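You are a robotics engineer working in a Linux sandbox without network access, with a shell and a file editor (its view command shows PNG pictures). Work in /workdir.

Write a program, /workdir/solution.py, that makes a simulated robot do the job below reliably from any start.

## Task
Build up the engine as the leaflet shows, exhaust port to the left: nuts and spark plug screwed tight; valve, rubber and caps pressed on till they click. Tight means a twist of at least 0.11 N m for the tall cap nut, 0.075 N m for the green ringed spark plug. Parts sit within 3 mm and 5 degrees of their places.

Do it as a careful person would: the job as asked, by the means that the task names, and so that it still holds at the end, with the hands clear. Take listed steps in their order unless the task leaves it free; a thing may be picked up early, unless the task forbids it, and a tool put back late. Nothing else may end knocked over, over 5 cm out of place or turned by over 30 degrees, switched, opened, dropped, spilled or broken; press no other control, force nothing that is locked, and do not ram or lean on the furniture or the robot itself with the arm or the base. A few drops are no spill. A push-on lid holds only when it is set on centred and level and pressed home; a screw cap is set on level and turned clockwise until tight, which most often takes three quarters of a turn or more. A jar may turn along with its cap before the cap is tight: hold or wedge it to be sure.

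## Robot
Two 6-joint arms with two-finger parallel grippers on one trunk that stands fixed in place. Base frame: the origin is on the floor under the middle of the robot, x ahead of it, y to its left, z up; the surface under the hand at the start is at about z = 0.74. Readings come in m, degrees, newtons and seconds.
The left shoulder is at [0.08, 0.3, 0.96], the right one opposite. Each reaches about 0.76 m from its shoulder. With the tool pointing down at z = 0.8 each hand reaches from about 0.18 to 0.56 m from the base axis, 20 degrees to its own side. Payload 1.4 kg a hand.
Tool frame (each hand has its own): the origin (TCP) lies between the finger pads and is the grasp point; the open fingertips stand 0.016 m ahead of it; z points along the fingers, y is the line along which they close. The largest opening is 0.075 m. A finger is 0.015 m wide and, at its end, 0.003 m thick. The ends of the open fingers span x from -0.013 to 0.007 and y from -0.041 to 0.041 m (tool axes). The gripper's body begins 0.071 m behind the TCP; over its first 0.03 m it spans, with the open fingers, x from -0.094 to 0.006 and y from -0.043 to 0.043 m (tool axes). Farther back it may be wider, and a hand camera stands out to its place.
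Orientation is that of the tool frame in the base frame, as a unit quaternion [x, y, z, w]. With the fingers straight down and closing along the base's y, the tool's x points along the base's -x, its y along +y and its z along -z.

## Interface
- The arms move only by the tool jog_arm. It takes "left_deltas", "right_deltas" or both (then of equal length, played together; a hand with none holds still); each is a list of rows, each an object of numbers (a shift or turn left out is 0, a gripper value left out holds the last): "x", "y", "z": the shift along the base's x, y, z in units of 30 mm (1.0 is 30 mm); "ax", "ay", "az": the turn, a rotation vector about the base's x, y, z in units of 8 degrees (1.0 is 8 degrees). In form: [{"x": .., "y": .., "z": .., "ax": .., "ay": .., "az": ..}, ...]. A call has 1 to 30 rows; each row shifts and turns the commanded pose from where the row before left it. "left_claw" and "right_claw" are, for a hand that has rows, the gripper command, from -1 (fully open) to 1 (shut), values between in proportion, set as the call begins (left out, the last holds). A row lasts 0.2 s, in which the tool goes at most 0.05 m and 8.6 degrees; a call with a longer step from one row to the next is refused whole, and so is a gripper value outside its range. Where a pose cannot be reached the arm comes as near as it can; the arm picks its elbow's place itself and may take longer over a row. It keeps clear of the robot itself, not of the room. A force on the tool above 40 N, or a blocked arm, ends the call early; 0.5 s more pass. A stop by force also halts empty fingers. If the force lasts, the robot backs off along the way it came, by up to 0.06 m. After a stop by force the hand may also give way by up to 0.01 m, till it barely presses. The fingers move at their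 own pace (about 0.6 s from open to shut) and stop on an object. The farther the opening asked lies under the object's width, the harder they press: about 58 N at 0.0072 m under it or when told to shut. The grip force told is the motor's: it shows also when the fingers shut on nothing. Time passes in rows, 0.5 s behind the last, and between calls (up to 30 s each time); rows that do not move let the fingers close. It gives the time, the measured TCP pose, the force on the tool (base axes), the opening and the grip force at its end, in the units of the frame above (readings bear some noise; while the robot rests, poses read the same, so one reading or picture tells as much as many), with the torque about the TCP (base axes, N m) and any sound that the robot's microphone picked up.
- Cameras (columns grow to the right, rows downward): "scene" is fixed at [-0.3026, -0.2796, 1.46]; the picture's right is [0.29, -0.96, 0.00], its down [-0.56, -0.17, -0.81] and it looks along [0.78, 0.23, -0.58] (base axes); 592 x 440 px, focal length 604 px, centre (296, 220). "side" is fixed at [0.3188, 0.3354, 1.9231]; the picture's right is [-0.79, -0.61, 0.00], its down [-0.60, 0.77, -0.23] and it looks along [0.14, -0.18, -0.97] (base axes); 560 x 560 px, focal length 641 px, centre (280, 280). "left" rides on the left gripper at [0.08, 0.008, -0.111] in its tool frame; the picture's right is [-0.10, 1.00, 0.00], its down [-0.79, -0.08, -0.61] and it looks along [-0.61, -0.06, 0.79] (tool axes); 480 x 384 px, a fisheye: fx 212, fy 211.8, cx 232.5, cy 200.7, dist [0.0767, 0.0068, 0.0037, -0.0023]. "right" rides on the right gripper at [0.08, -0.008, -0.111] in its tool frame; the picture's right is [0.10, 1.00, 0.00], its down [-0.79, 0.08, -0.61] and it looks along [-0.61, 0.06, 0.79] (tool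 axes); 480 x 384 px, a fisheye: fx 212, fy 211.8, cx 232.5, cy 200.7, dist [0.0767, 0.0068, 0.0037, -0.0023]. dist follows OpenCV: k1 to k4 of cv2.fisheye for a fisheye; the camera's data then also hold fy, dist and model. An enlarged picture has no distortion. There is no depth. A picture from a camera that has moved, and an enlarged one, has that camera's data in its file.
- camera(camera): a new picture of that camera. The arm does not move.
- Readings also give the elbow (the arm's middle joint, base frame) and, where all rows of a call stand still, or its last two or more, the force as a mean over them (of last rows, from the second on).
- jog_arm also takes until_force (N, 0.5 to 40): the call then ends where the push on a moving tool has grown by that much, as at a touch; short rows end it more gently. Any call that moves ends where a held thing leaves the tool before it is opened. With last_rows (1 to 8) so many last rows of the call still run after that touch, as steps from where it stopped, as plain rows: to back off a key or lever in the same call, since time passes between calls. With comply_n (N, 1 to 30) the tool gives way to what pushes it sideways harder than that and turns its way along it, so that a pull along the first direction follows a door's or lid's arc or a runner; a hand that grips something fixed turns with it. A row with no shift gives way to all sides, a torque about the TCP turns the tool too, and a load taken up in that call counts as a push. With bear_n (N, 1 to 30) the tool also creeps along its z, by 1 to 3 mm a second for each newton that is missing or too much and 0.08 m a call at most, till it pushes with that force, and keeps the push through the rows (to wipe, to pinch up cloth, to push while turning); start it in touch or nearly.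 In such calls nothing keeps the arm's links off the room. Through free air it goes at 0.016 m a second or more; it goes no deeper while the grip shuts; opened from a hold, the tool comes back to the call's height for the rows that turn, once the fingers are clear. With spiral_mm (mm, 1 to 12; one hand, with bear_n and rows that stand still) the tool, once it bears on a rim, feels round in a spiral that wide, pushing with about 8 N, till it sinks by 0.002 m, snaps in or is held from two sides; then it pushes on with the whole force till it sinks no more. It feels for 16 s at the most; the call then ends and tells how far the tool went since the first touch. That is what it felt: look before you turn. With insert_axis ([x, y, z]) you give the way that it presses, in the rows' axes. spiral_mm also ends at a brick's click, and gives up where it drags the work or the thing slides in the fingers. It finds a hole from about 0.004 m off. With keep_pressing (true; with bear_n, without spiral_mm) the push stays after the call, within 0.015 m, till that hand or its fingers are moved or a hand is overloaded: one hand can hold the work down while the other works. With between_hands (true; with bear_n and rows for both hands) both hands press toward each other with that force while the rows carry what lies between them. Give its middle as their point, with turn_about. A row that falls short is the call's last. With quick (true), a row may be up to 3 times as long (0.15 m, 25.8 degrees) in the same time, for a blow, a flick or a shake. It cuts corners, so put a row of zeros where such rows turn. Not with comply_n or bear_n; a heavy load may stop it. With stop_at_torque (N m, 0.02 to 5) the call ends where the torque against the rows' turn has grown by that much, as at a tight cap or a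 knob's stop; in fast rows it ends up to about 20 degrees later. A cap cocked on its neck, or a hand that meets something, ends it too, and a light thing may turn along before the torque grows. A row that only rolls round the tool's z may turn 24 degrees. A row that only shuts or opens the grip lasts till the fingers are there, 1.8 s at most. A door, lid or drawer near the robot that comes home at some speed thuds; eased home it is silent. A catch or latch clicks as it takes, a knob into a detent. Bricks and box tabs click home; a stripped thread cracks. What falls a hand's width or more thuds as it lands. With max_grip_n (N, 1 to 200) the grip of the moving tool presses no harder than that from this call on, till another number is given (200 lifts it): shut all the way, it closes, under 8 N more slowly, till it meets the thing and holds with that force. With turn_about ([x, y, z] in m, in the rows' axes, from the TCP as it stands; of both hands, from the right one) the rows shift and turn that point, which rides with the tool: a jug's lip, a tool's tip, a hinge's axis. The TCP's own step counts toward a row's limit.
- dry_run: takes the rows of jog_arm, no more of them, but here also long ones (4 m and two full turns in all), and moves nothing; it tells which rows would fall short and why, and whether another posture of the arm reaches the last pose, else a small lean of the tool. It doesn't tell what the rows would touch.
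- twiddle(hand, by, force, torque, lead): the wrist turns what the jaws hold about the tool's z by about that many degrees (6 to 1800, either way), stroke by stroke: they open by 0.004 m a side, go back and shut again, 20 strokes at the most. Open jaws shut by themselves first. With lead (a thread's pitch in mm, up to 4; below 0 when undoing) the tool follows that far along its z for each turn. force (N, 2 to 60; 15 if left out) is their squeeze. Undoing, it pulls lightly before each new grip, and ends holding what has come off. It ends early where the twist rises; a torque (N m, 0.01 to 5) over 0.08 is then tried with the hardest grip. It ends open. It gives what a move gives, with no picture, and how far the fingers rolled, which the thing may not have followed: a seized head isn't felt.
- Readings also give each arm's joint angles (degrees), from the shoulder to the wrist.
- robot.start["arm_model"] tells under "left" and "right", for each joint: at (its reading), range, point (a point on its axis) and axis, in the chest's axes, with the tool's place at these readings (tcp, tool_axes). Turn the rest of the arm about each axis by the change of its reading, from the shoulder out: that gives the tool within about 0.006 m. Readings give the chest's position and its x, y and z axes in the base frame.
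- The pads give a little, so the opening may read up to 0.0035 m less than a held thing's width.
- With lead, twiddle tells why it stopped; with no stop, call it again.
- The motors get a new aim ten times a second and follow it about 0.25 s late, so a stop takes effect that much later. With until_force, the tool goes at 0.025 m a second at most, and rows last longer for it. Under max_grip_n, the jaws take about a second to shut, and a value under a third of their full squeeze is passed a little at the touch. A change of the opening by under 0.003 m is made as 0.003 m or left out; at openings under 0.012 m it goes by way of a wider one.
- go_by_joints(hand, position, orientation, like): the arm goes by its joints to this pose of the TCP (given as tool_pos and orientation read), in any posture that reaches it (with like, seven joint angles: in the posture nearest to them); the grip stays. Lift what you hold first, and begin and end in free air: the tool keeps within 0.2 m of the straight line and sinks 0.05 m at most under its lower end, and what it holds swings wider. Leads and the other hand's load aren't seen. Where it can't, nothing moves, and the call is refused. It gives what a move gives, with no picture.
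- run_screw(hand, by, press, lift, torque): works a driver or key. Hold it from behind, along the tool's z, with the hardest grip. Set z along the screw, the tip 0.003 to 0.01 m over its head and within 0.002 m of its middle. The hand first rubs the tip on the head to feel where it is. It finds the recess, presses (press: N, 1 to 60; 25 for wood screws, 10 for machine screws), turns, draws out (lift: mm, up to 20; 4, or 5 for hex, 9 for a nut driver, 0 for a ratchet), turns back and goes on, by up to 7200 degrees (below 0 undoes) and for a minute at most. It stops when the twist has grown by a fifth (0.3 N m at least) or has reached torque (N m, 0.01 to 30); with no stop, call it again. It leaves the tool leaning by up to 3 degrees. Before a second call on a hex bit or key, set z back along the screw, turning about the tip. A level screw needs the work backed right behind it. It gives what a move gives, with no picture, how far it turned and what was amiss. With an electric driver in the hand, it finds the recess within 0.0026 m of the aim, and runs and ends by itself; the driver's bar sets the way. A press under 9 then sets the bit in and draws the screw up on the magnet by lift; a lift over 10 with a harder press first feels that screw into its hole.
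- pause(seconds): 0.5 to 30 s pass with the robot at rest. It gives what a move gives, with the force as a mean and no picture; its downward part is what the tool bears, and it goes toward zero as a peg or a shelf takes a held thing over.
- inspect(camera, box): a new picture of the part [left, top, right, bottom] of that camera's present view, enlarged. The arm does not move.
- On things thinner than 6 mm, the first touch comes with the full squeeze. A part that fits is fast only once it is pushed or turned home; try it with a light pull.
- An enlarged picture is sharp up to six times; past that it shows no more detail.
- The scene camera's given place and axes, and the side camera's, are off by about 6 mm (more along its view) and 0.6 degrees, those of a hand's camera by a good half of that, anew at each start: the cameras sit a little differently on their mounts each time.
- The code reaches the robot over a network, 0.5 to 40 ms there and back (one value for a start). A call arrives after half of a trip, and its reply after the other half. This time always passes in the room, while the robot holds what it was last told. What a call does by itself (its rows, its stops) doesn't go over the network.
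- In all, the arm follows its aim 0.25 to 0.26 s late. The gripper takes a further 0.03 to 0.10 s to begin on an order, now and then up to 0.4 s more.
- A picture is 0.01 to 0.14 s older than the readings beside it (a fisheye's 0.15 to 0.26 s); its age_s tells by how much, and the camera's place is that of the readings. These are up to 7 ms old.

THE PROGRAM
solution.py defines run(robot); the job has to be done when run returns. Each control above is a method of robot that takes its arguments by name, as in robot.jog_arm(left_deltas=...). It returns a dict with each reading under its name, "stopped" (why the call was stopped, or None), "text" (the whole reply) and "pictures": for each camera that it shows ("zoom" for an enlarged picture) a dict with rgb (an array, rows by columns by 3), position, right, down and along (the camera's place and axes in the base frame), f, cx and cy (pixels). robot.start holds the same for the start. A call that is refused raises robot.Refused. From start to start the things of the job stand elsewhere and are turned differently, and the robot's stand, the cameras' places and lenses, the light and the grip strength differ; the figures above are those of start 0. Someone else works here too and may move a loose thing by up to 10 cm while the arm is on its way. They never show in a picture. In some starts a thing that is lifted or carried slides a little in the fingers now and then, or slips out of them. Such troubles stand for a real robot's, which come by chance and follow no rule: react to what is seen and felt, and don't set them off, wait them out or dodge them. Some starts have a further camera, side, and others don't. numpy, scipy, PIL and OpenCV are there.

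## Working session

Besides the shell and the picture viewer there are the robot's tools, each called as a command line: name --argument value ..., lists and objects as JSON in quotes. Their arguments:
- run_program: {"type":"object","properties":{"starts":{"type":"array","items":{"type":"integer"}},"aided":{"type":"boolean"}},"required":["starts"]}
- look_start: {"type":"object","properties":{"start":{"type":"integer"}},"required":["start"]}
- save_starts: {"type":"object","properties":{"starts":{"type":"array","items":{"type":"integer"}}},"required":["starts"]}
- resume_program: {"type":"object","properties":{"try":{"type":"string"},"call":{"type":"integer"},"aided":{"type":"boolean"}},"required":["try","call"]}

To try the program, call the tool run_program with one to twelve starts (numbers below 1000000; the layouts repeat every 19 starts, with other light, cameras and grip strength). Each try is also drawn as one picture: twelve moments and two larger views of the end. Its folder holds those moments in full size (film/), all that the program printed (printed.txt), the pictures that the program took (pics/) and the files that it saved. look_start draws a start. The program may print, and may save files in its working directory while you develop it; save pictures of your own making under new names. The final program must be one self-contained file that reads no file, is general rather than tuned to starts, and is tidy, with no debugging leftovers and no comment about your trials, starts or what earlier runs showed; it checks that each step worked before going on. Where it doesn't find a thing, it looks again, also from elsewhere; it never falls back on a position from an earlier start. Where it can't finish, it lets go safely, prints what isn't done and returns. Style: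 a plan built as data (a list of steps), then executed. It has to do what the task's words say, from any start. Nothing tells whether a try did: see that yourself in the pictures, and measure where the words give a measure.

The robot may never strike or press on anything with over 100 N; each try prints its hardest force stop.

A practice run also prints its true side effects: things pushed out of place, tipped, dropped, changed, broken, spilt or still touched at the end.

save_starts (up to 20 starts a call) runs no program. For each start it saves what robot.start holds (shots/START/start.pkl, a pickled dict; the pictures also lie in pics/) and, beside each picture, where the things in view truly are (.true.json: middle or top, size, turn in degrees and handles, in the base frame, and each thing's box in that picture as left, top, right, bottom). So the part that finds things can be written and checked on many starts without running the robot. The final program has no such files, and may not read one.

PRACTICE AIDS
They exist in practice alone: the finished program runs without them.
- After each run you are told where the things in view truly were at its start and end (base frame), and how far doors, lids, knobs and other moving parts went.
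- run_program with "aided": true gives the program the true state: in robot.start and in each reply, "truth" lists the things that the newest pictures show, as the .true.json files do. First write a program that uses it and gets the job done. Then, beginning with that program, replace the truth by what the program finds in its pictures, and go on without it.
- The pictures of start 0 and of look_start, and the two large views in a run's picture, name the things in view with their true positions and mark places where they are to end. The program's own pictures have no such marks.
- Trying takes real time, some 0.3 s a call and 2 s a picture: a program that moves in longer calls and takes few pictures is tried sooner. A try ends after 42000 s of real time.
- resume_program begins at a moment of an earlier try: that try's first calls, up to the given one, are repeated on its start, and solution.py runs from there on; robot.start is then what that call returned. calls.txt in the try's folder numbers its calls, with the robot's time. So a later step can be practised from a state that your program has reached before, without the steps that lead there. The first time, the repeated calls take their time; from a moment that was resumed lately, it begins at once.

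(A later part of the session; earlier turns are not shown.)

```bash
cd /workdir; cat src/h_skills.py
```

```text
# ---------------------------------------------------------------- handling parts

class Hands(Survey):
    """Taking parts up and putting them down."""

    def examine(self, arm, part, slack=0.012, doubt=0.005, twists=(0, -6, 6, -12, 12)):
        """Find a resting part again in a close picture. Gives its match, or None if other things hide it."""
        view, start = arm.picture(part.centre(), part.shape.radius + slack), part.T.copy()
        motions = [about(part.centre(), rot(Z * a * DEG)) for a in twists]
        whole, shown, sure = (len(visible(view, part, covers, 999)[0])
                              for covers in ([], self.covers(arm), self.covers(arm) + [self.room.trunk]))
        if shown < 0.25 * whole + 10:
            return None
        match = refind(view, part, self.covers(arm), part.spun(motions), slack, np.array([doubt, doubt, 0.0015]),
                       (1.5 * DEG, 1.5 * DEG, 8 * DEG), np.eye(3))[0]
        trace('examine', part.name, match, G6(start, part.T))
        show(view, [part], 'examine')
        if match < 0.6:
            part.T = start
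        return match if match >= 0.6 or sure > 0.7 * shown else None

    def examine_load(self, arm):
        """Find how the part sits in the fingers. Tells whether it was made out."""
        part, axes = arm.load, arm.hand.T[:3, :3]
        arm.check_load()
        start, tips, best = part.T.copy(), apply(arm.hand.T, [0, 0, 0.01]), (0.5, part.T.copy())
        for slack, most, handicap in ((0.006, 12, 0), (0.016, 30, 0.06)):
            view = arm.picture(part.centre(), part.shape.radius + slack + 0.002)
            motions = [about(tips, rot(axes[:, 1] * a * DEG)) for a in sorted(range(-most, most + 1, 6), key=abs)]
            match, edges = refind(view, part, self.covers(arm), part.spun(motions), slack, np.array([0.25, 0.1, 0.25]) * slack,
                                  (2 * DEG, 5 * DEG, 3 * DEG), axes)
            trace('load', part.name, match, edges, G6(start, part.T), 'opening', arm.opening * 1000)
            show(view, [part], 'load')
            best = max(best, (match * min(edges / 30, 1) - handicap, part.T), key=lambda result: result[0])
            part.T = start
            if match > 0.72:
                break
        part.T = best[1]
        return best[0] > 0.5

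    def get_level(self, arm, point):
        """Learn from a wide picture of the big things round a point how high the hand is."""
        view = arm.picture(point, 0.16)
        bodies = [body for body in self.things(BLOCK, BOARD, RACK) if norm(body.centre() - point) < 0.2]
        free = [arm.hand.doubt(0.002, 0.005)] + [body.doubt((0.003, 0.003, 1e-5), (1e-5, 1e-5, 0.02)) for body in bodies]
        fit([(view, body) for body in bodies + [self.engine]], free, self.covers(arm), reach=6 * MM)
        trace('level', G6(arm.hand.prior, arm.hand.T))
        arm.learn()

    def grasp(self, move, part, force):
        """Shut the fingers on a part, with a look at it from several heights on the way down."""
        arm, start, way = move.arm, part.T, exit_way(part.T @ move.grasp)

        def tool(height):
            return shifted(part.spun_to(start) @ move.grasp, height * way)

        arm.other.park()
        arm.jaws(move.opening)
        heights = [0.08, HOVER, 0.014]
        path, room = arm.postures(np.array([tool(height) for height in np.linspace(0.08, HOVER, 4)]))
        if room.min() < 2 * DEG or arm.free(path) < 2 * MM:
            del heights[0]
        arm.travel(arm.postures(tool(heights[0]))[0], rest=3)
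        self.get_level(arm, part.centre())
        seen = False
        for height in heights:
            if height < heights[0]:
                arm.glide(tool(height), step=0.007, rest=3, free=True)
            match = self.examine(arm, part, *((0.004, 0.001) if seen else (0.012, 0.002)))
            if match is not None and match < 0.6 and seen:
                match = self.examine(arm, part, 0.012, 0.002)
            if match is not None and match < (0.42 if seen else 0.6) and height <= HOVER:
                raise Trouble(f"the {part.name} is not where it was")
            seen |= match is not None and match >= 0.6
        arm.glide(tool(MM), step=0.005)
        thin = part.shape.high[2] < 3 * MM
        arm.settle(tool(-0.5 * MM * thin))
        if thin and gap(tool(0), arm.hand.T)[2] > 0.4 * MM:
            arm.sink(arm.hand.T[:3, 3], gap(tool(0), arm.hand.T)[2] + 0.6 * MM)
        arm.jaws(0, force, rows=7)
        trace('grip', arm.opening * 1000, 'of', move.width * 1000, arm.reply[arm.side + '_grasp_force'], G6(tool(0), arm.hand.T))
        if not 0.55 * move.width < arm.opening < move.width + (9 if move.drag else 4) * MM:
            arm.jaws(move.opening, rows=4)
            arm.lift(HOVER * way)
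            raise Trouble(f"the fingers have missed the {part.name}")
        return (inv(arm.hand.T) @ tool(0))[1, 3] * Y

    def take(self, move, part):
        """Pick a part up. Tells whether it was made out in the fingers."""
        arm, way = move.arm, exit_way(part.T @ move.grasp)
        centring = self.grasp(move, part, part.kind.grip)
        part.T, part.parent = shifted(move.skew @ inv(arm.hand.T) @ part.T, -centring), arm.hand
        arm.load, arm.gripped = part, arm.opening
        arm.lift(HOVER * way, rest=3)
        arm.retreat()
        return self.examine_load(arm)

    def drag(self, move, part):
        """Slide a part over the bench to where it can be picked up."""
        arm = move.arm
        self.grasp(move, part, 20)
        self.examine(arm, part, 0.02, twists=range(-36, 37, 6))
        motions = way_nearer(arm, part)
        poses, pull = motions @ arm.hand.T, unit(apply(motions[-1], part.centre()) - part.centre())
        path = arm.divided([arm.q, *arm.postures(poses)[0]], 0.008, 3 * DEG)[1:]
        trace('drag', pull, G6(part.T, motions[-1] @ part.T), len(path))
        arm.follow(path, push=np.outer(np.linspace(1, 0.5, len(path)), arm.leaning(0.7 * part.kind.weight * pull, poses[0, :3, 3])))
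        trace('dragged', arm.opening * 1000, G6(poses[-1], arm.hand.T))
        if arm.opening > 0.5 * move.width:
            part.T = motions[-1] @ part.T
        arm.play([arm.q] * 2)
        arm.jaws(move.opening, rows=4)
        arm.lift(HOVER * exit_way(arm.hand.T), step=0.006)
        arm.retreat()

    def rake(self, part):
        """Draw a part that no hand can take into the open, with the fingertips on its top."""
        (arm, T, shift), centre = plan_rake(self.arms, part), part.centre()
        trace('rake', arm.side, shift * 1000, angle(T[:3, 2], -Z) / DEG)
        arm.other.park()
        arm.jaws(0, 20, rows=3)
        arm.travel(arm.postures(shifted(T, HOVER * exit_way(T)))[0], rest=3)
        self.get_level(arm, centre)
        self.examine(arm, part, doubt=0.002)
        T = shifted(T, part.centre() - centre + 4 * MM * Z)
        arm.glide(T, step=0.007, free=True)
        arm.settle(T)
        arm.sink(part.centre(), 6 * MM)
        path = arm.postures(np.array([shifted(arm.hand.T, shift * share) for share in np.linspace(0.1, 1, 10)]))[0]
        arm.follow(path, push=arm.leaning(-2 * Z, part.centre()))
        arm.play([arm.q])
        arm.lift(HOVER * Z)
        arm.retreat()
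        part.T = shifted(part.T, 0.7 * shift)

    def release(self, arm, rise=HOVER, margin=3 * MM):
        arm.load.hand_over(None)
        arm.load = None
        arm.play([arm.q] * 2)
        arm.jaws(min(arm.opening + 2 * margin + 1.5 * MM, MOST_OPEN), rows=4)
        arm.lift(rise * exit_way(arm.hand.T), step=0.006, rest=3)

    def put_down(self, arm, planned=None):
        """Set the load on the bench: as planned, if the hold allows it."""
        part = arm.load
        for _ in range(3):
            spin = None if planned is None else Station(arm, part, planned, taking=False).best()
            T, hold = way_down(arm) if spin is None else planned @ spin, part.T
            arm.travel(arm.postures(shifted(T, 0.025 * Z) @ inv(hold))[0], rest=3)
            self.examine_load(arm)
            T = T @ inv(part.spun_to(hold)) @ part.T
            if norm(between(hold, part.spun_to(hold)) * np.repeat([1, 0.04], 3)) < 4 * MM:
                break
        self.get_level(arm, T[:3, 3])
        arm.glide(shifted(T, 4 * MM * Z) @ inv(part.T), step=0.007, rest=0)
        arm.glide(shifted(T, -4 * MM * Z) @ inv(part.T), step=0.002)
        trace('put down', spin is not None, G6(T, part.world()))
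        self.release(arm, margin=5 * MM)
        part.T = pose((*part.T[:2, 3], T[2, 3]), T[:3, :3])

    def recover(self):
        """Bring both hands into the open, and empty."""
        for arm in self.arms:
            if arm.load is not None:
                arm.play([arm.q] * 3)
            if arm.has_lost():
                arm.load.hand_over(None)
                arm.load = None
            if arm.load is None and arm.reply[arm.side + "_grasp_force"] > 4:
                arm.jaws(min(arm.opening + 0.008, MOST_OPEN), rows=4)
            arm.retreat()
        for arm in self.arms:
            if arm.load is not None:
                arm.other.park()
                self.put_down(arm)


# ---------------------------------------------------------------- fitting parts

class Fitter(Hands):
    """Work at the engine."""

    def __init__(self, robot):
        super().__init__(robot)
        self.tips, self.watched = None, False

    def marks(self, point):
        """The things on the engine by which a camera finds its place near a point."""
        self.tips = self.tips or Body("tips", stud_tips_shape(), np.eye(4), self.engine)
        return [self.engine, self.tips] + [body for body in self.room.bodies if getattr(body, "fitted", False)
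                                           and norm(body.centre() - point) < 0.07 + 1.5 * body.shape.radius]

    def wide_view(self, arm, point):
        """A picture of a point and of much of the engine."""
        view = arm.picture((point + self.place(30, 0, 70)) / 2, 0.11)
        view.covers += self.covers(arm)
        return view

    def lock_on(self, view, marks):
        """Fit a hand's pose to the marks in its picture, from further first guesses if need be. Gives the match."""
        arm, pairs, results = view.arm, [(view, body) for body in marks], []
        told = arm.hand.T

        def first_guesses():
            yield told
            yield arm.modelled()
            for body in sorted(marks, key=lambda body: -len(visible(view, body, [], 999)[0]))[:2]:
                arm.hand.T = arm.modelled()
                shrink = max(2, round(0.0007 / view.pixel_size(body.centre())))
                for _, _, glance in guesses(view, body, [], [np.eye(4)], 20, shrink):
                    yield inv(glance) @ arm.modelled()

        for guess in first_guesses():
            arm.hand.T = guess
            arm.hand.doubt(0.003, 0.01)
            fit(pairs, [arm.hand], reach=6 * MM)
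            match = overall(fit(pairs, [arm.hand], reach=1.5 * MM))
            results.append((match - 0.03 * bool(results) - 4 * norm(gap(told, arm.hand.T)[:3]), match, arm.hand.T))
            if match > 0.78:
                break
        _, match, arm.hand.T = max(results, key=lambda result: result[0])
        trace('lock', arm.side, np.array([r[1] for r in results]), G6(told, arm.hand.T))
        if match < 0.5:
            arm.hand.T = told
        return match

    def orient(self, arm, point):
        """Learn from a wide picture of the engine where the hand is. Gives the match."""
        match = self.lock_on(self.wide_view(arm, point), self.marks(point))
        arm.learn()
        return match

    def watch(self, arm, mouth, path):
        """Bring the other arm's camera to where it sees a mouth from the side. Tells whether it got there."""
        part, point = arm.load, mouth[:3, 3]
        hand = Frame(shifted(mouth, 3 * MM * Z) @ inv(part.T))
        bodies = [Body(body.name, body.shape, body.T, hand) for body in arm.cover()]
        bodies += [body for body in self.room.bodies if body is not part]
        ahead = unit(point - apply(hand.T, arm.mount[:3, 3]))
        held = Body(part.name, part.shape, part.T, hand)

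        def want(eyes):
            return 6 * (unit(point - eyes) @ ahead) ** 2

        def sees(share, eye):
            points = apply(held.world(), part.shape.outline(apply(inv(held.world()), eye))[0])
            points = points[thinned(len(points), 200)]
            points = points[unhidden(eye, points, [held], held)]
            rim = point + level(polygon(4 * MM, 6), 1.5 * MM)
            return unhidden(eye, points, bodies).mean() > share and unhidden(eye, rim, bodies).mean() > 0.8

        for share in (0.55, 0.3):
            if arm.other.face(point, (0.19, 0.3), (10, 42), want, functools.partial(sees, share), path):
                arm.other.play([arm.other.q])
                return True
        return False

    def close_ups(self, arm, point, radius):
        """Pictures of a point from the hand that holds the load, and from the one that watches."""
        views = [one.picture(point, radius) for one in [arm, arm.other][:1 + self.watched]]
        for view in views:
            view.covers += self.covers(view.arm)
        return views

    def triangulate(self, arm):
        """Find with both cameras how the load sits, from many first guesses of its tilt and its distance."""
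        part, start, axes, results = arm.load, arm.load.world(), arm.hand.T[:3, :3], []
        own, other = self.close_ups(arm, part.centre(), part.shape.radius + 0.012)
        sight = unit(part.centre() - own.eye())
        tilts = range(-32, 33, 8) if part.shape.radius < 0.025 else (0,)
        motions = [shifted(about(part.centre(), rot(axes[:, 1] * tilt * DEG)), far * MM * sight)
                   for tilt in tilts for far in np.arange(-9, 10, 1.5)]
        for motion in [np.eye(4)] + [motion for _, motion, _ in guesses(other, part, [], motions, 2, 2, keep=5)]:
            part.place(motion @ start)
            part.doubt((0.002, 0.0006, 0.002), (2 * DEG, 5 * DEG, 3 * DEG), axes)
            fit([(own, part), (other, part)], [part], reach=1.5 * MM)
            matches = fit([(own, part), (other, part)], [part], reach=MM)
            results.append((np.mean([m if edges > 20 else 0.5 for m, edges in matches]) - 0.015 * bool(results), part.world()))
        match, T = max(results, key=lambda result: result[0])
        part.place(T if match > 0.6 else start)
        trace('triangulate', np.array([m for m, _ in results]), G6(start, part.world()))
        for view in (own, other): show(view, [part], 'triangulate')

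    def make_out(self, arm, point):
        """Find the hands' poses and that of the load from scratch."""
        self.orient(arm, point)
        self.watched = self.watched and self.orient(arm.other, point) > 0.55
        self.examine_load(arm)
        if self.watched:
            self.triangulate(arm)

    def line_up(self, arm, point):
        """Find how the load stands to the engine, from a wide picture and close ones. Gives the load's match."""
        part, marks = arm.load, self.marks(point)
        arm.check_load()
        wide = self.wide_view(arm, point)
        views = self.close_ups(arm, (point + part.centre()) / 2, max(0.04, part.shape.radius + 0.005))
        self.lock_on(wide, marks)
        loose = 1.0 if len(visible(views[0], part, [], 99)[0]) > 30 else 0.15
        free = [arm.hand.doubt(0.002, 0.007), arm.other.hand.doubt(0.0005, 0.001),
                part.doubt(loose * np.array([2, 0.6, 2]) * MM, loose * np.array([1, 3, 2]) * DEG, arm.hand.T[:3, :3])]
        free += [body.doubt((0.3 * MM, 0.3 * MM, 1e-5), (1e-4, 1e-4, 0.3 * DEG)) for body in marks[2:]]
        scene = [(view, body) for view in views + [wide] for body in marks]
        fit(scene, free, reach=1.5 * MM)
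        fit([(view, part) for view in views], [part], reach=3 * MM)
        results = fit([(view, part) for view in views] + scene, free, reach=MM)
        trace('line up', np.array(results[:len(views)]).T.ravel(), 'marks', np.array([overall(results[len(views) + k * len(marks):][:len(marks)]) for k in range(len(views) + 1)]), G6(arm.hand.prior, arm.hand.T)[:3], G6(arm.other.hand.prior, arm.other.hand.T)[:3], 'part', G6(part.prior, part.T))
        for view in views: show(view, [part] + marks, 'line up', view.covers)
        arm.learn()
        arm.other.hand.T = arm.other.hand.prior
        for body in marks[2:]:
            body.T = blend(body.prior, body.T, 0.3 * (overall(results[len(views):]) > 0.75))
        return min([match for match, edges in results[:len(views)] if edges > 20], default=0.0)

    def follow_load(self, arm, point):
        """Keep track of how the load stands to the engine. Tells whether it was made out."""
        if self.line_up(arm, point) > 0.6:
            return True
        self.make_out(arm, point)
        return self.line_up(arm, point) > 0.45

    def align(self, arm, mouth, play, rounds=12):
        """Bring the load in line with a pose some millimetres under it. Gives its height over that pose."""
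        part, blind = arm.load, 0
        lever = float(np.clip(part.shape.radius, 0.018, 0.04))
        for count in range(rounds + 1):
            blind += not self.follow_load(arm, mouth()[:3, 3])
            if blind > 2:
                raise Trouble(f"the {part.name} cannot be made out over its seat")
            way, error = arm.sinking(part.world()[:3, 3]), gap(part.world(), part.over(mouth()))
            height = -error[2]
            shoulder = arm.linkage.jacobian(arm.q, part.world()[:3, 3])[:, 1]
            error -= shoulder * error[2] / shoulder[2]
            trace('off', error[:2] * 1000, 'height', height * 1000, error[3:] / DEG)
            if not 2.5 * MM < height < 10 * MM:
                error[:3] += way * (height - 6 * MM) / -way[2]
            error[3:5] *= max(0, 1 - 1.7 * DEG / max(norm(error[3:5]), 1e-9))
            weights = np.diag([1, 1, 1, lever, lever, lever if part.kind.order else 0])
            weights[:3, :3] -= 0.7 * np.outer(way, way)
            if count == rounds or norm(weights @ error) < play * (1 + count / 16):
                return height
            if norm(weights @ error) > 5 * MM:
                self.bring_to(arm, mouth(), 7 * MM)
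            else:
                arm.nudge_by(error, part.world()[:3, 3], weights)

    def bring_to(self, arm, T, height, **options):
        arm.glide(shifted(arm.load.over(T), height * Z) @ inv(arm.load.T), step=0.005, **options)

    def depth_in(self, arm, mouth):
        """How deep the load is in an opening; below zero if it is not in line with it, or not to be made out."""
        if not self.follow_load(arm, mouth()[:3, 3]):
            return -1.0
        error = gap(arm.load.over(mouth()), arm.load.world())
        way = arm.sinking(arm.load.world()[:3, 3])
        trace('lowered', error * np.repeat([1000, 1 / DEG], 3))
        astray = min(norm(error[:2]), norm(error[:2] - way[:2] * error[2] / way[2]))
        return max(-error[2], 0) if astray < (4 if arm.load.kind.weight else 2.5) * MM else -astray

    def insert(self, arm, mouth, step, guided):
        """Bring the load over a pose at which it enters an opening, and lower it into that.

        A guided load is on the studs already, and cannot be far off."""
        part = arm.load
        for count in range(4):
            arm.anchor()
            if count or not guided:
                self.make_out(arm, mouth()[:3, 3])
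            self.bring_to(arm, mouth(), 7.5 * MM, free=not guided)
            height = self.align(arm, mouth, step.play * MM * (1 + 0.5 * guided), 3 if guided else 12)
            arm.sink(part.world()[:3, 3], height + step.depth * MM)
            depth = self.depth_in(arm, mouth)
            if 0 <= depth < step.enough * MM:
                arm.shake(part.world()[:3, 3], 1.3 * MM, 0, step.push)
                depth = self.depth_in(arm, mouth)
            if depth >= step.enough * MM:
                return
            self.bring_to(arm, mouth(), 12 * MM)
        raise Trouble(f"the {part.name} does not go on")

    def look_from(self, arm, part, eyes):
        """Take an arm's camera to where it sees a part on the engine, away from these earlier places."""
        covers = [body for body in self.room.bodies if body is not part]
        points = apply(part.world(), part.shape.edges[thinned(len(part.shape.edges), 60), :3])

        def want(places):
            return sum(5 * np.exp(-np.sum((places - eye) ** 2, 1) / 0.12 ** 2) for eye in eyes)

        arm.other.park()
        return arm.face(part.centre(), (0.17 + part.shape.radius, 0.3 + part.shape.radius), (25, 75), want,
                        lambda eye: unhidden(eye, points, covers).mean() > 0.3)

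    def locate(self, arm, part, poses):
        """Find which of these poses, roughly, a part on the engine has. Tells whether it has one."""
        point, eyes = apply(poses[0], part.shape.middle), []
        for count in range(4):
            part.place(poses[0])
            if count and not self.look_from(arm, part, eyes):
                arm = arm.other
                continue
            eyes.append(apply(arm.hand.T, arm.mount[:3, 3]))
            if self.orient(arm, point) < 0.55:
                continue
            view, results = arm.picture(point, part.shape.radius + 0.015), []
            for T in poses:
                part.place(T)
                fit([(view, part)], [part.doubt(2 * MM, 4 * DEG)], self.covers(arm), reach=3 * MM)
                match, edges = fit([(view, part)], [part], self.covers(arm), MM)[0]
                results.append((match * min(edges / 25, 1), part.world()))
            match, T = max(results, key=lambda result: result[0])
            part.place(T if match > 0.62 else poses[0])
            trace('locate', part.name, np.array([m for m, _ in results]), G6(poses[0], T))
            show(view, [part], 'locate', self.covers(arm))
            if match > 0.62:
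                return True
        return False

    def touch(self, part, spot, opening, dislike=lambda poses: 0):
        """Set the fingertips of one hand on a spot of a part, given in the part's frame. Gives the arm."""
        point = apply(part.world(), spot)
        poses = fingertips(point + MM * Z)
        rise = max(HOVER, self.place(0, 0, STUD_TOP + 10)[2] - point[2]) if opening == STRADDLE else HOVER
        arm, T = best_touch(self.arms, poses, steepness(poses) + dislike(poses), opening, [part], rise)
        if arm is None:
            raise Trouble(f"no hand reaches the {part.name}")
        arm.other.park()
        arm.jaws(opening, 20, rows=3)
        arm.travel(arm.postures(shifted(T, rise * Z))[0], rest=3)
        self.orient(arm, point)
        arm.glide(shifted(T, 5 * MM * Z), step=0.008, free=True)
        self.orient(arm, point)
        arm.settle(shifted(T, 4 * MM * Z))
        arm.sink(point, 7 * MM)
        return arm

    def stroke(self, part, seat, thread):
        """The arm and the hand poses of the longest clockwise stroke that can be made on a seated part."""
        options = []
        for arm, lean in itertools.product(self.arms, range(24, 72, 6)):
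            hold = pinch((0, 0, thread.height), Y, 0, thread.reach, [lean])[0][0]
            yaws = heading(seat[:3, 3] - arm.linkage.foot) - np.arange(-16, 17) * STRIDE
            poses = poses_of(seat[:3, 3], turns(2, yaws)) @ hold
            q, room = arm.linkage.readings(poses)
            room = np.minimum(room, arm.linkage.readings(poses_of(poses[:, :3, 3] + 0.012 * Z, poses[:, :3, :3]))[1])
            gaps = np.array([arm.clearance(one[None], thread.opening, [part]) if r > 0 else -1 for one, r in zip(q, room)])
            costs = 2 * np.exp(-np.maximum(room, 0) / (5 * DEG)) + np.exp(-np.maximum(gaps, -MM) / (1.5 * MM))
            costs[(room < 3 * DEG) | (gaps < -MM)] = np.inf
            for steps in (16, 12, 8):
                windows = np.lib.stride_tricks.sliding_window_view(costs, steps + 1).max(1)
                first = int(windows.argmin())
                if windows[first] < np.inf:
                    options.append((16 / steps + lean / 90 + windows[first], arm, poses[first:first + steps + 1]))
        if not options:
            raise Trouble(f"no hand can turn the {part.name}")
        return min(options, key=lambda option: option[0])[1:]

    def gauge(self, arm, part, seat, height):
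        """How high a part on its thread stands over its seat; the expected height if it is not to be made out."""
        self.orient(arm, seat[:3, 3])
        start = shifted(part.over(seat), height * Z)
        part.place(start)
        view = arm.picture(part.centre(), part.shape.radius + 0.01)
        match = refind(view, part, self.covers(arm), part.spun([np.eye(4)]), 0.004, np.array([0.0005, 0.0005, 0.003]),
                       (2 * DEG, 2 * DEG, 10 * DEG), np.eye(3))[0]
        show(view, [part], 'gauge')
        trace('gauge', match, gap(seat, part.world())[:3] * 1000, 'tilt', angle(part.world()[:3, 2], Z) / DEG, 'phase', heading(part.world()[:3, 0]) / DEG % 60)
        if match < 0.6:
            part.place(start)
        return gap(seat, part.world())[2]

    def turn_once(self, arm, poses, thread, force=None):
        """Make a stroke that pushes down with a force, or an idle one, and go back. Gives the twist at two points."""
        path, twists = arm.postures(poses)[0], []
        grip = {} if force is None else dict(wait=6, **arm.claw(0, thread.grip))
        arm.anchor()
        arm.settle(poses[0], 2.5 * MM, 2)
        for piece, options in ((path[1:-4], grip), (path[-4:], {})):
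            arm.follow(piece, rest=1, push=arm.leaning(-(force or 2) * Z, poses[0, :3, 3]), **options)
            twists.append(arm.reply[arm.side + "_ft_torque"][2])
            trace('  twist', twists[-1], arm.opening * 1000, G6(arm.linkage.true(piece[-1])[2], arm.linkage.true(arm.q)[2]))
            if arm.opening < 0.008:
                raise Trouble("the fingers have missed it in a stroke")
        arm.follow(path[-2::-1], wait=3, **arm.claw(thread.opening))
        return np.array(twists)

    def screw(self, part, seat, thread):
        """Turn a part that stands on its thread till it sinks no more and the fingers slip. Tells whether it is tight."""
        arm, poses = self.stroke(part, seat, thread)
        trace('stroke', arm.side, len(poses), angle(poses[0, :3, 2], -Z) / DEG)
        strokes, sinks = round(64 / (len(poses) - 1)), (len(poses) - 1) * STRIDE / (2 * math.pi) * thread.pitch
        height, rise = gap(seat, part.world())[2], (part.shape.high[2] - thread.height * MM + 0.02) * Z

        def stroke():
            return poses_of(poses[:, :3, 3] + height * Z, poses[:, :3, :3])

        arm.other.park()
        arm.jaws(thread.opening)
        arm.travel(arm.postures(shifted(stroke()[0], rise))[0], rest=3)
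        height = before = self.gauge(arm, part, seat, height)
        arm.glide(stroke()[0], step=0.006)
        easy, slips, stalls = [self.turn_once(arm, stroke(), thread)], 0, 0
        for count in range(1, 10 * strokes):
            twists = self.turn_once(arm, stroke(), thread, min(2 + 2 * stalls, 6))
            slips = slips + 1 if np.max(twists - np.median(easy, 0)) > thread.twist else 0
            if not slips:
                easy.append(twists)
                height = max(height - sinks, min(height, 0))
            if count % strokes == 0 or slips == 3:
                height = self.gauge(arm, part, seat, height)
            if count % strokes == 0:
                stalls, before = (stalls + 1 if before - height < 0.35 * strokes * sinks else 0), height
            firm = slips + 1.5 * stalls
            if firm >= 2.5 and height < 1.3 * MM or firm >= 7:
                break
        arm.lift(rise)
        return firm >= 2.5 and height < 2.5 * MM
```

```bash
cd /workdir; cat src/i_plan.py src/j_job.py
```

```text
# ---------------------------------------------------------------- the plan

# Each step puts a part on its seat, a point in the frame of the part that bears it. At each of its gates (heights
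# over the seat) the part enters something: it is lined up to within its play, and lowered by a depth, or at least
# by enough; where it sticks, it is stirred under a push. The fingers take it so low over the seat, and then
# finish the work. Lengths are in mm, the push is in N.
Step = collections.namedtuple("Step", "kind bearer seat gates play depth enough push low finish")

PLAN = [
    Step(OIL_CAP, None, (140, -12, 77.8), [10.2], 0.6, 6, 1.3, 6, 0, "press"),
    Step(VALVE, None, (86, 0, 62), [26], 0.8, 12, 6, 4, 0, "press"),
    Step(RUBBER, VALVE, (0, 0, 34), [10], 0.7, 7, 3.5, 9, 0, "press"),
    *[Step(DOWEL, None, (x, y, 87), [STUD_TOP - 87], 0.65, 7, 3, 3, 6, "drop") for x, y in STUDS[:2]],
    Step(BASE_GASKET, None, (0, 0, DECK), [STUD_TOP - DECK], 0.9, 7, 3, 2, 48, "aim"),
    Step(BARREL, None, (0, 0, 83.5), [STUD_TOP - 93.5, 48.7, 10], 1.0, 7, 3, 4, 0, "bed"),
    Step(HEAD_GASKET, None, (0, 0, 157.5), [STUD_TOP - 157.5], 0.55, 7, 3, 2, 6, "drop"),
    Step(HEAD, None, (0, 0, 159), [STUD_TOP - 159], 0.7, 7, 3, 4, 0, "bed"),
    *[Step(WASHER, None, (x, y, 171), [STUD_TOP - 171], 0.5, 4.5, 2.2, 3, 9.5, "drop") for x, y in STUDS],
    *[Step(NUT, None, (x, y, 173.5), [STUD_TOP - 173.5], 0.6, 6, 2, 3, 2, "screw") for x, y in STUDS],
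    Step(PLUG, HEAD, (0, 0, 0), [12], 0.8, 6, 2, 3, 3, "screw"),
    Step(PLUG_CAP, PLUG, (0, 0, 40), [29], 0.7, 7, 3.5, 7, 0, "press"),
]


# ---------------------------------------------------------------- carrying the plan out

class Job(Fitter):
    """Does the steps of a plan, checks each, and tries again where one goes wrong."""

    def __init__(self, robot):
        super().__init__(robot)
        self.done, self.part, self.placed, self.clicks, self.clicked = 0, None, False, 0, False

    def seat(self, step, spin=np.eye(4), height=0.0):
        """The pose of a step's part, so many mm over its seat."""
        bearer = self.engine if step.bearer is None else self.things(step.bearer)[0]
        return pose(apply(bearer.world(), np.array(step.seat) * MM) + height * MM * Z, self.engine.T[:3, :3]) @ spin

    def goal(self, step, part, arm):
        """The station at which an arm fits a part."""
        point = self.seat(step)[:3, 3]

        def extra(arm, poses):
            cost = steepness(poses) * (step.finish == "press")
            if step.kind in (DOWEL, NUT):
                cost += 1.5 * (unit(point - (poses @ arm.mount)[:, :3, 3])[:, 2] < -0.94)
            if step.finish == "screw":
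                cost += np.minimum(((np.arccos(-poses[:, 2, 2]) - 36 * DEG) / (25 * DEG)) ** 2 + (poses[:, 2, 0] > 0), 1.5)
                cost += sum(0.4 * (arm.linkage.readings(about(point, rot(-Z * a)) @ poses)[1] < 3 * DEG) for a in (0.7, 1.5))
            return cost

        return Station(arm, part, self.seat(step, height=step.low), self.headroom(step), False, extra)

    def headroom(self, step):
        return (step.gates[0] - step.low) * MM + 0.02

    def moves(self, step, part):
        return plan_moves(self.arms, part, [self.goal(step, part, arm).screen() for arm in self.arms])

    # ---- getting a part into the hand

    def renew(self, part):
        """Have a close look at a loose part, and look for it if it has gone."""
        return self.look_at(part) or self.search(part.kind, part.centre())

    def choose(self, step):
        """The part to take next, which may be one that is in the way, and the move for it."""
        if not self.loose(step.kind):
            self.search(step.kind, None if self.part is None else self.part.centre())
        parts, options = self.loose(step.kind), []
        for part in sorted(parts, key=lambda one: (one is not self.part, norm(one.centre() - self.engine.centre()))):
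            options.append((self.moves(step, part)[1] if len(parts) > 1 else 0, part))
            if options[-1][0] < 2 * REGRASP_COST + 2:
                break
        part = min(options, key=lambda option: option[0])[1]
        self.part = self.renew(part)
        self.part.shunned = part.shunned
        moves, cost = self.moves(step, self.part)
        trace('plan', self.part.name, cost, describe(self, moves))
        arm = self.nearest_arm(self.part.centre())
        if step.kind.drags.any() and (not moves or cost > 4 and norm((self.part.centre() - arm.linkage.foot)[:2]) > 0.64):
            moves = [move for move in [plan_drag(arm, self.part)] if move] or moves
            trace('drag plan', describe(self, moves))
        if moves:
            return self.part, moves[0]
        return self.clear_way(step, self.part)

    def clear_way(self, step, part):
        """A loose part that keeps the hands from another, and the move that takes it aside; else that other and None."""
        others = [body for body in self.room.bodies if isinstance(getattr(body, "kind", None), Kind)
                  and not body.fitted and body is not part and norm(body.centre() - part.centre()) < 0.2]
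        for other in sorted(others, key=lambda body: norm(body.centre() - part.centre()) - body.shape.radius):
            self.room.bodies.remove(other)
            helps = self.moves(step, part)[0]
            self.room.bodies.append(other)
            if helps and plan_aside(self.arms, other):
                other = self.renew(other)
                move = plan_aside(self.arms, other)
                if move:
                    return other, move
        return part, None

    def make_room(self, plan):
        """Take those loose parts aside that will be out of reach once the tall parts of a plan are on."""
        tall = [Body("ghost", step.kind.shape, self.seat(step)) for step in plan if step.kind.weight]
        for part in self.loose(NUT) + self.loose(WASHER) + self.loose(PLUG) + self.loose(PLUG_CAP):
            bodies, now = self.room.bodies, awkwardness(self.arms, part, part.T)
            self.room.bodies = [body for body in bodies if body not in self.things(BARREL, HEAD)] + tall
            later = awkwardness(self.arms, part, part.T)
            self.room.bodies = bodies
            trace('room', part.name, now, later)
            if later > now + 3:
                part = self.renew(part)
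                move = plan_aside(self.arms, part)
                if move:
                    self.take(move, part)
                    self.put_down(move.arm, move.goal)

    def fetch(self, step):
        """Take a step's part, putting it down on the way where need be. Gives the arm and the part's spin."""
        for _ in range(8):
            part, move = self.choose(step)
            if move is None:
                self.rake(part)
                continue
            try:
                seen = self.drag(move, part) if move.drag else self.take(move, part)
            except Trouble:
                holds = part.kind.holds
                part.shunned = part.shunned + np.exp(-np.sum((holds - holds[move.hold]) ** 2, (1, 2)) / 0.15)
                raise
            if move.drag:
                continue
            spin = self.goal(step, part, move.arm).best() if move.final and seen else None
            if spin is not None:
                return move.arm, spin
            self.put_down(move.arm, None if move.final else move.goal)
        raise Trouble(f"no hold on the {step.kind.name} serves")

    # ---- putting it on

    def put_on(self, step, arm, spin):
        """Take the load to its seat and let it go there."""
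        part, gate = arm.load, step.gates[0]
        for _ in range(3):
            hold = part.T
            high = self.seat(step, spin, gate + (45 if part.kind.weight else 22))
            arm.travel(arm.postures(high @ inv(hold))[0], rest=3)
            self.examine_load(arm)
            spin = spin @ inv(part.spun_to(hold)) @ part.T
            if norm(between(hold, part.spun_to(hold)) * np.repeat([1, 0.04], 3)) < 3 * MM:
                break
            spin = self.goal(step, part, arm).best()
            if spin is None:
                raise Trouble(f"the {part.name} has shifted in the fingers")
        way = [self.seat(step, spin, height) @ inv(part.T) for height in np.linspace(step.low, gate + 40, 4)]
        self.watched = self.watch(arm, self.seat(step, spin, gate), arm.postures(np.array(way))[0])
        trace('watched', self.watched)
        self.clicks = arm.clicks
        for gate in step.gates:
            self.insert(arm, lambda: self.seat(step, spin, gate), step, gate != step.gates[0])
        finish = {"drop": self.drop, "aim": self.aim, "bed": self.bed, "press": self.press, "screw": self.start}
        try:
            finish[step.finish](step, arm, spin)
        except Trouble as trouble:
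            print(f"{part.name}: {trouble}")
        self.clicked = arm.clicks > self.clicks
        if step.finish == "press" and not self.clicked:
            if self.depth_in(arm, lambda: self.seat(step, spin, gate)) < step.enough * MM:
                raise Trouble(f"the {part.name} has not gone in")
        self.placed = True
        self.release(arm, max(self.headroom(step), HOVER))
        return arm

    def drop(self, step, arm, spin):
        if gap(self.seat(step), arm.load.world())[2] > (step.low + 3) * MM:
            self.bring_to(arm, self.seat(step, spin), step.low * MM)

    def aim(self, step, arm, spin):
        self.bring_to(arm, self.seat(step, spin), (step.low + 2) * MM)
        self.align(arm, lambda: self.seat(step, spin, step.low - 4), 0.55 * MM, 6)

    def bed(self, step, arm, spin):
        part = arm.load
        self.bring_to(arm, self.seat(step, spin), -2 * MM)
        for force in (3, 5, 7, 9):
            self.follow_load(arm, part.world()[:3, 3])
            trace('bed', G6(self.seat(step, spin), part.world()))
            if self.standing(step, part) < 1.5 * MM:
                break
            arm.shake(part.centre(), 2 * MM, 4 * DEG, force + part.kind.weight / 2)

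    def press(self, step, arm, spin):
        part = arm.load
        if gap(self.seat(step), part.world())[2] > 6 * MM:
            self.bring_to(arm, self.seat(step, spin), 2 * MM)
        arm.jaws(0, rows=3)
        for force in (12, 20, 28, 36):
            if arm.clicks > self.clicks:
                break
            arm.press(part.world()[:3, 3], force)
            trace('press', force, arm.clicks, G6(self.seat(step, spin), part.world()), said(arm.reply))

    def start(self, step, arm, spin):
        """Set the load on its thread, and give it a first turn if there is room for that."""
        part, point = arm.load, self.seat(step)[:3, 3]
        arm.sink(part.world()[:3, 3], 3 * MM)
        arm.other.park()
        poses = np.array([about(point, rot(-Z * k * STRIDE)) @ arm.hand.T for k in range(1, 9)])
        path, room = arm.postures(poses)
        room = np.minimum(room, arm.postures(poses_of(poses[:, :3, 3] + HOVER * exit_way(poses), poses[:, :3, :3]))[1])
        able = [left > 3 * DEG and arm.clearance(q[None], arm.opening + 0.008, [part]) > 2 * MM for q, left in zip(path, room)]
        count = (able + [False]).index(False)
        trace('start', count * 7.5, G6(self.seat(step, spin), part.world()))
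        if count:
            arm.follow(path[:count], rest=1, push=arm.leaning(-2 * Z, point))

    # ---- seeing that it is home

    def standing(self, step, part):
        """How high the highest point of a part's base is over its seat."""
        base = level(polygon(0.7 * part.shape.high[0], 8), 0)
        return float(apply(part.world(), base)[:, 2].max() - self.seat(step)[2, 3])

    def secure(self, step, arm):
        """See that the part which has been let go is home, and help it there if it is not."""
        part = self.part
        spin = min(part.kind.spins, key=lambda spin: norm(gap(self.seat(step, spin), part.world())[3:]))
        for force in (25, 35, 45, 55, None):
            if not self.locate(arm, part, self.hangs(step, spin)):
                self.placed = False
                raise Trouble(f"the {part.name} is not at its seat")
            if step.finish == "screw":
                if self.screw(part, self.seat(step), THREADS[part.kind]):
                    return
                raise Trouble(f"the {part.name} is not tight")
            height = self.standing(step, part)
            trace('standing', height * 1000, self.clicked)
            if height < 2.5 * MM and (self.clicked or step.finish != "press" or force is None):
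                return
            if force is not None:
                arm = self.thumb(part, force) if step.finish == "press" else self.tamp(step, part, spin)
        raise Trouble(f"the {part.name} does not go home")

    def hangs(self, step, spin):
        """The seat, and the poses in which a part may hang over it."""
        if step.finish == "screw":
            return [self.seat(step, spin @ turn(Z, a * DEG), height) for height in (6, 3, 0, 9) for a in (0, 20, 40)]
        poses = [self.seat(step, spin, height) for height in (0, 4, 8, 11)]
        if step.kind.order == 4:
            across = self.engine.T[:3, :3] @ unit(X - Y)
            poses += [about(poses[1][:3, 3], rot(across * way * 7 * DEG)) @ self.seat(step, spin, 5.5) for way in (1, -1)]
        return poses

    def thumb(self, part, force):
        """Press on the top of a part with the fingertips."""
        top = part.shape.high[2] * Z
        arm = self.touch(part, top, PRESS_OPENINGS.get(part.kind, 0.0))
        clicks = arm.clicks
        arm.press(apply(part.world(), top), force)
        trace('thumb', force, said(arm.reply))
        self.clicked |= arm.clicks > clicks
        arm.lift(HOVER * Z, rest=3)
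        return arm

    def tamp(self, step, part, spin):
        """Push a hanging part down and towards its place, with a finger on each side of the stud where it is highest."""
        seat, top = self.seat(step, spin), min(part.shape.high[2], 0.012 if part.kind is HEAD else 1)
        spots = [apply(inv(seat), self.place(x, y)) * [1, 1, 0] + top * Z for x, y in STUDS]
        spot = max((spot for spot in spots if norm(spot[:2]) < part.shape.radius), key=lambda spot: apply(part.world(), spot)[2])
        point, out = apply(part.world(), spot), unit((apply(seat, spot) - self.place(0, 0)) * [1, 1, 0])
        arm = self.touch(part, spot, STRADDLE if part.kind is not DOWEL else 0.008, lambda poses: 2 * (poses[:, :3, 1] @ out) ** 2)
        way = (apply(seat, spot) - point) * [1, 1, 0]
        way += MM * unit(way)
        path = arm.postures(np.array([shifted(arm.hand.T, way * share) for share in np.linspace(0.2, 1, 5)]))[0]
        arm.follow(path, push=arm.leaning(-1.5 * Z, point))
        arm.play([arm.q])
        arm.lift(HOVER * Z, rest=3)
        arm.retreat()
        return arm

    # ---- the whole

    def do(self, step):
        """Do one step. Tells whether that worked."""
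        self.part, self.placed, arm = None, False, self.arms[0]
        for attempt in range(ATTEMPTS):
            try:
                self.recover()
                if step.kind is BARREL and attempt < 2:
                    self.make_room(PLAN)
                if not self.placed:
                    arm = self.put_on(step, *self.fetch(step))
                    checkpoint(self, 'placed ' + step.kind.name)
                self.secure(step, arm)
            except Trouble as trouble:
                print(f"{step.kind.name}: {trouble}")
                checkpoint(self, 'trouble')
                continue
            T, seat = self.part.world(), self.seat(step)
            middle = (seat if step.finish == "screw" else T)[:2, 3]
            self.part.place(pose((*middle, seat[2, 3]), swing(T[:3, 2], Z) @ T[:3, :3]))
            self.part.hand_over(self.engine)
            self.part.fitted = True
            return True
        return False

    def prepare(self):
        self.get_bearings()
        checkpoint(self, 'bearings')
        self.survey(self.bench_cells())
        if any(len(self.things(sort)) < sort.count for group in BIG_THINGS + SMALL_THINGS for sort in group):
            self.survey(self.bench_cells(), (0.26, 0.36))
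        checkpoint(self, 'surveyed')

    def work(self, plan):
        while self.done < len(plan) and self.do(plan[self.done]):
            self.done += 1
            checkpoint(self, f'done {self.done} {plan[self.done - 1].kind.name}')
```

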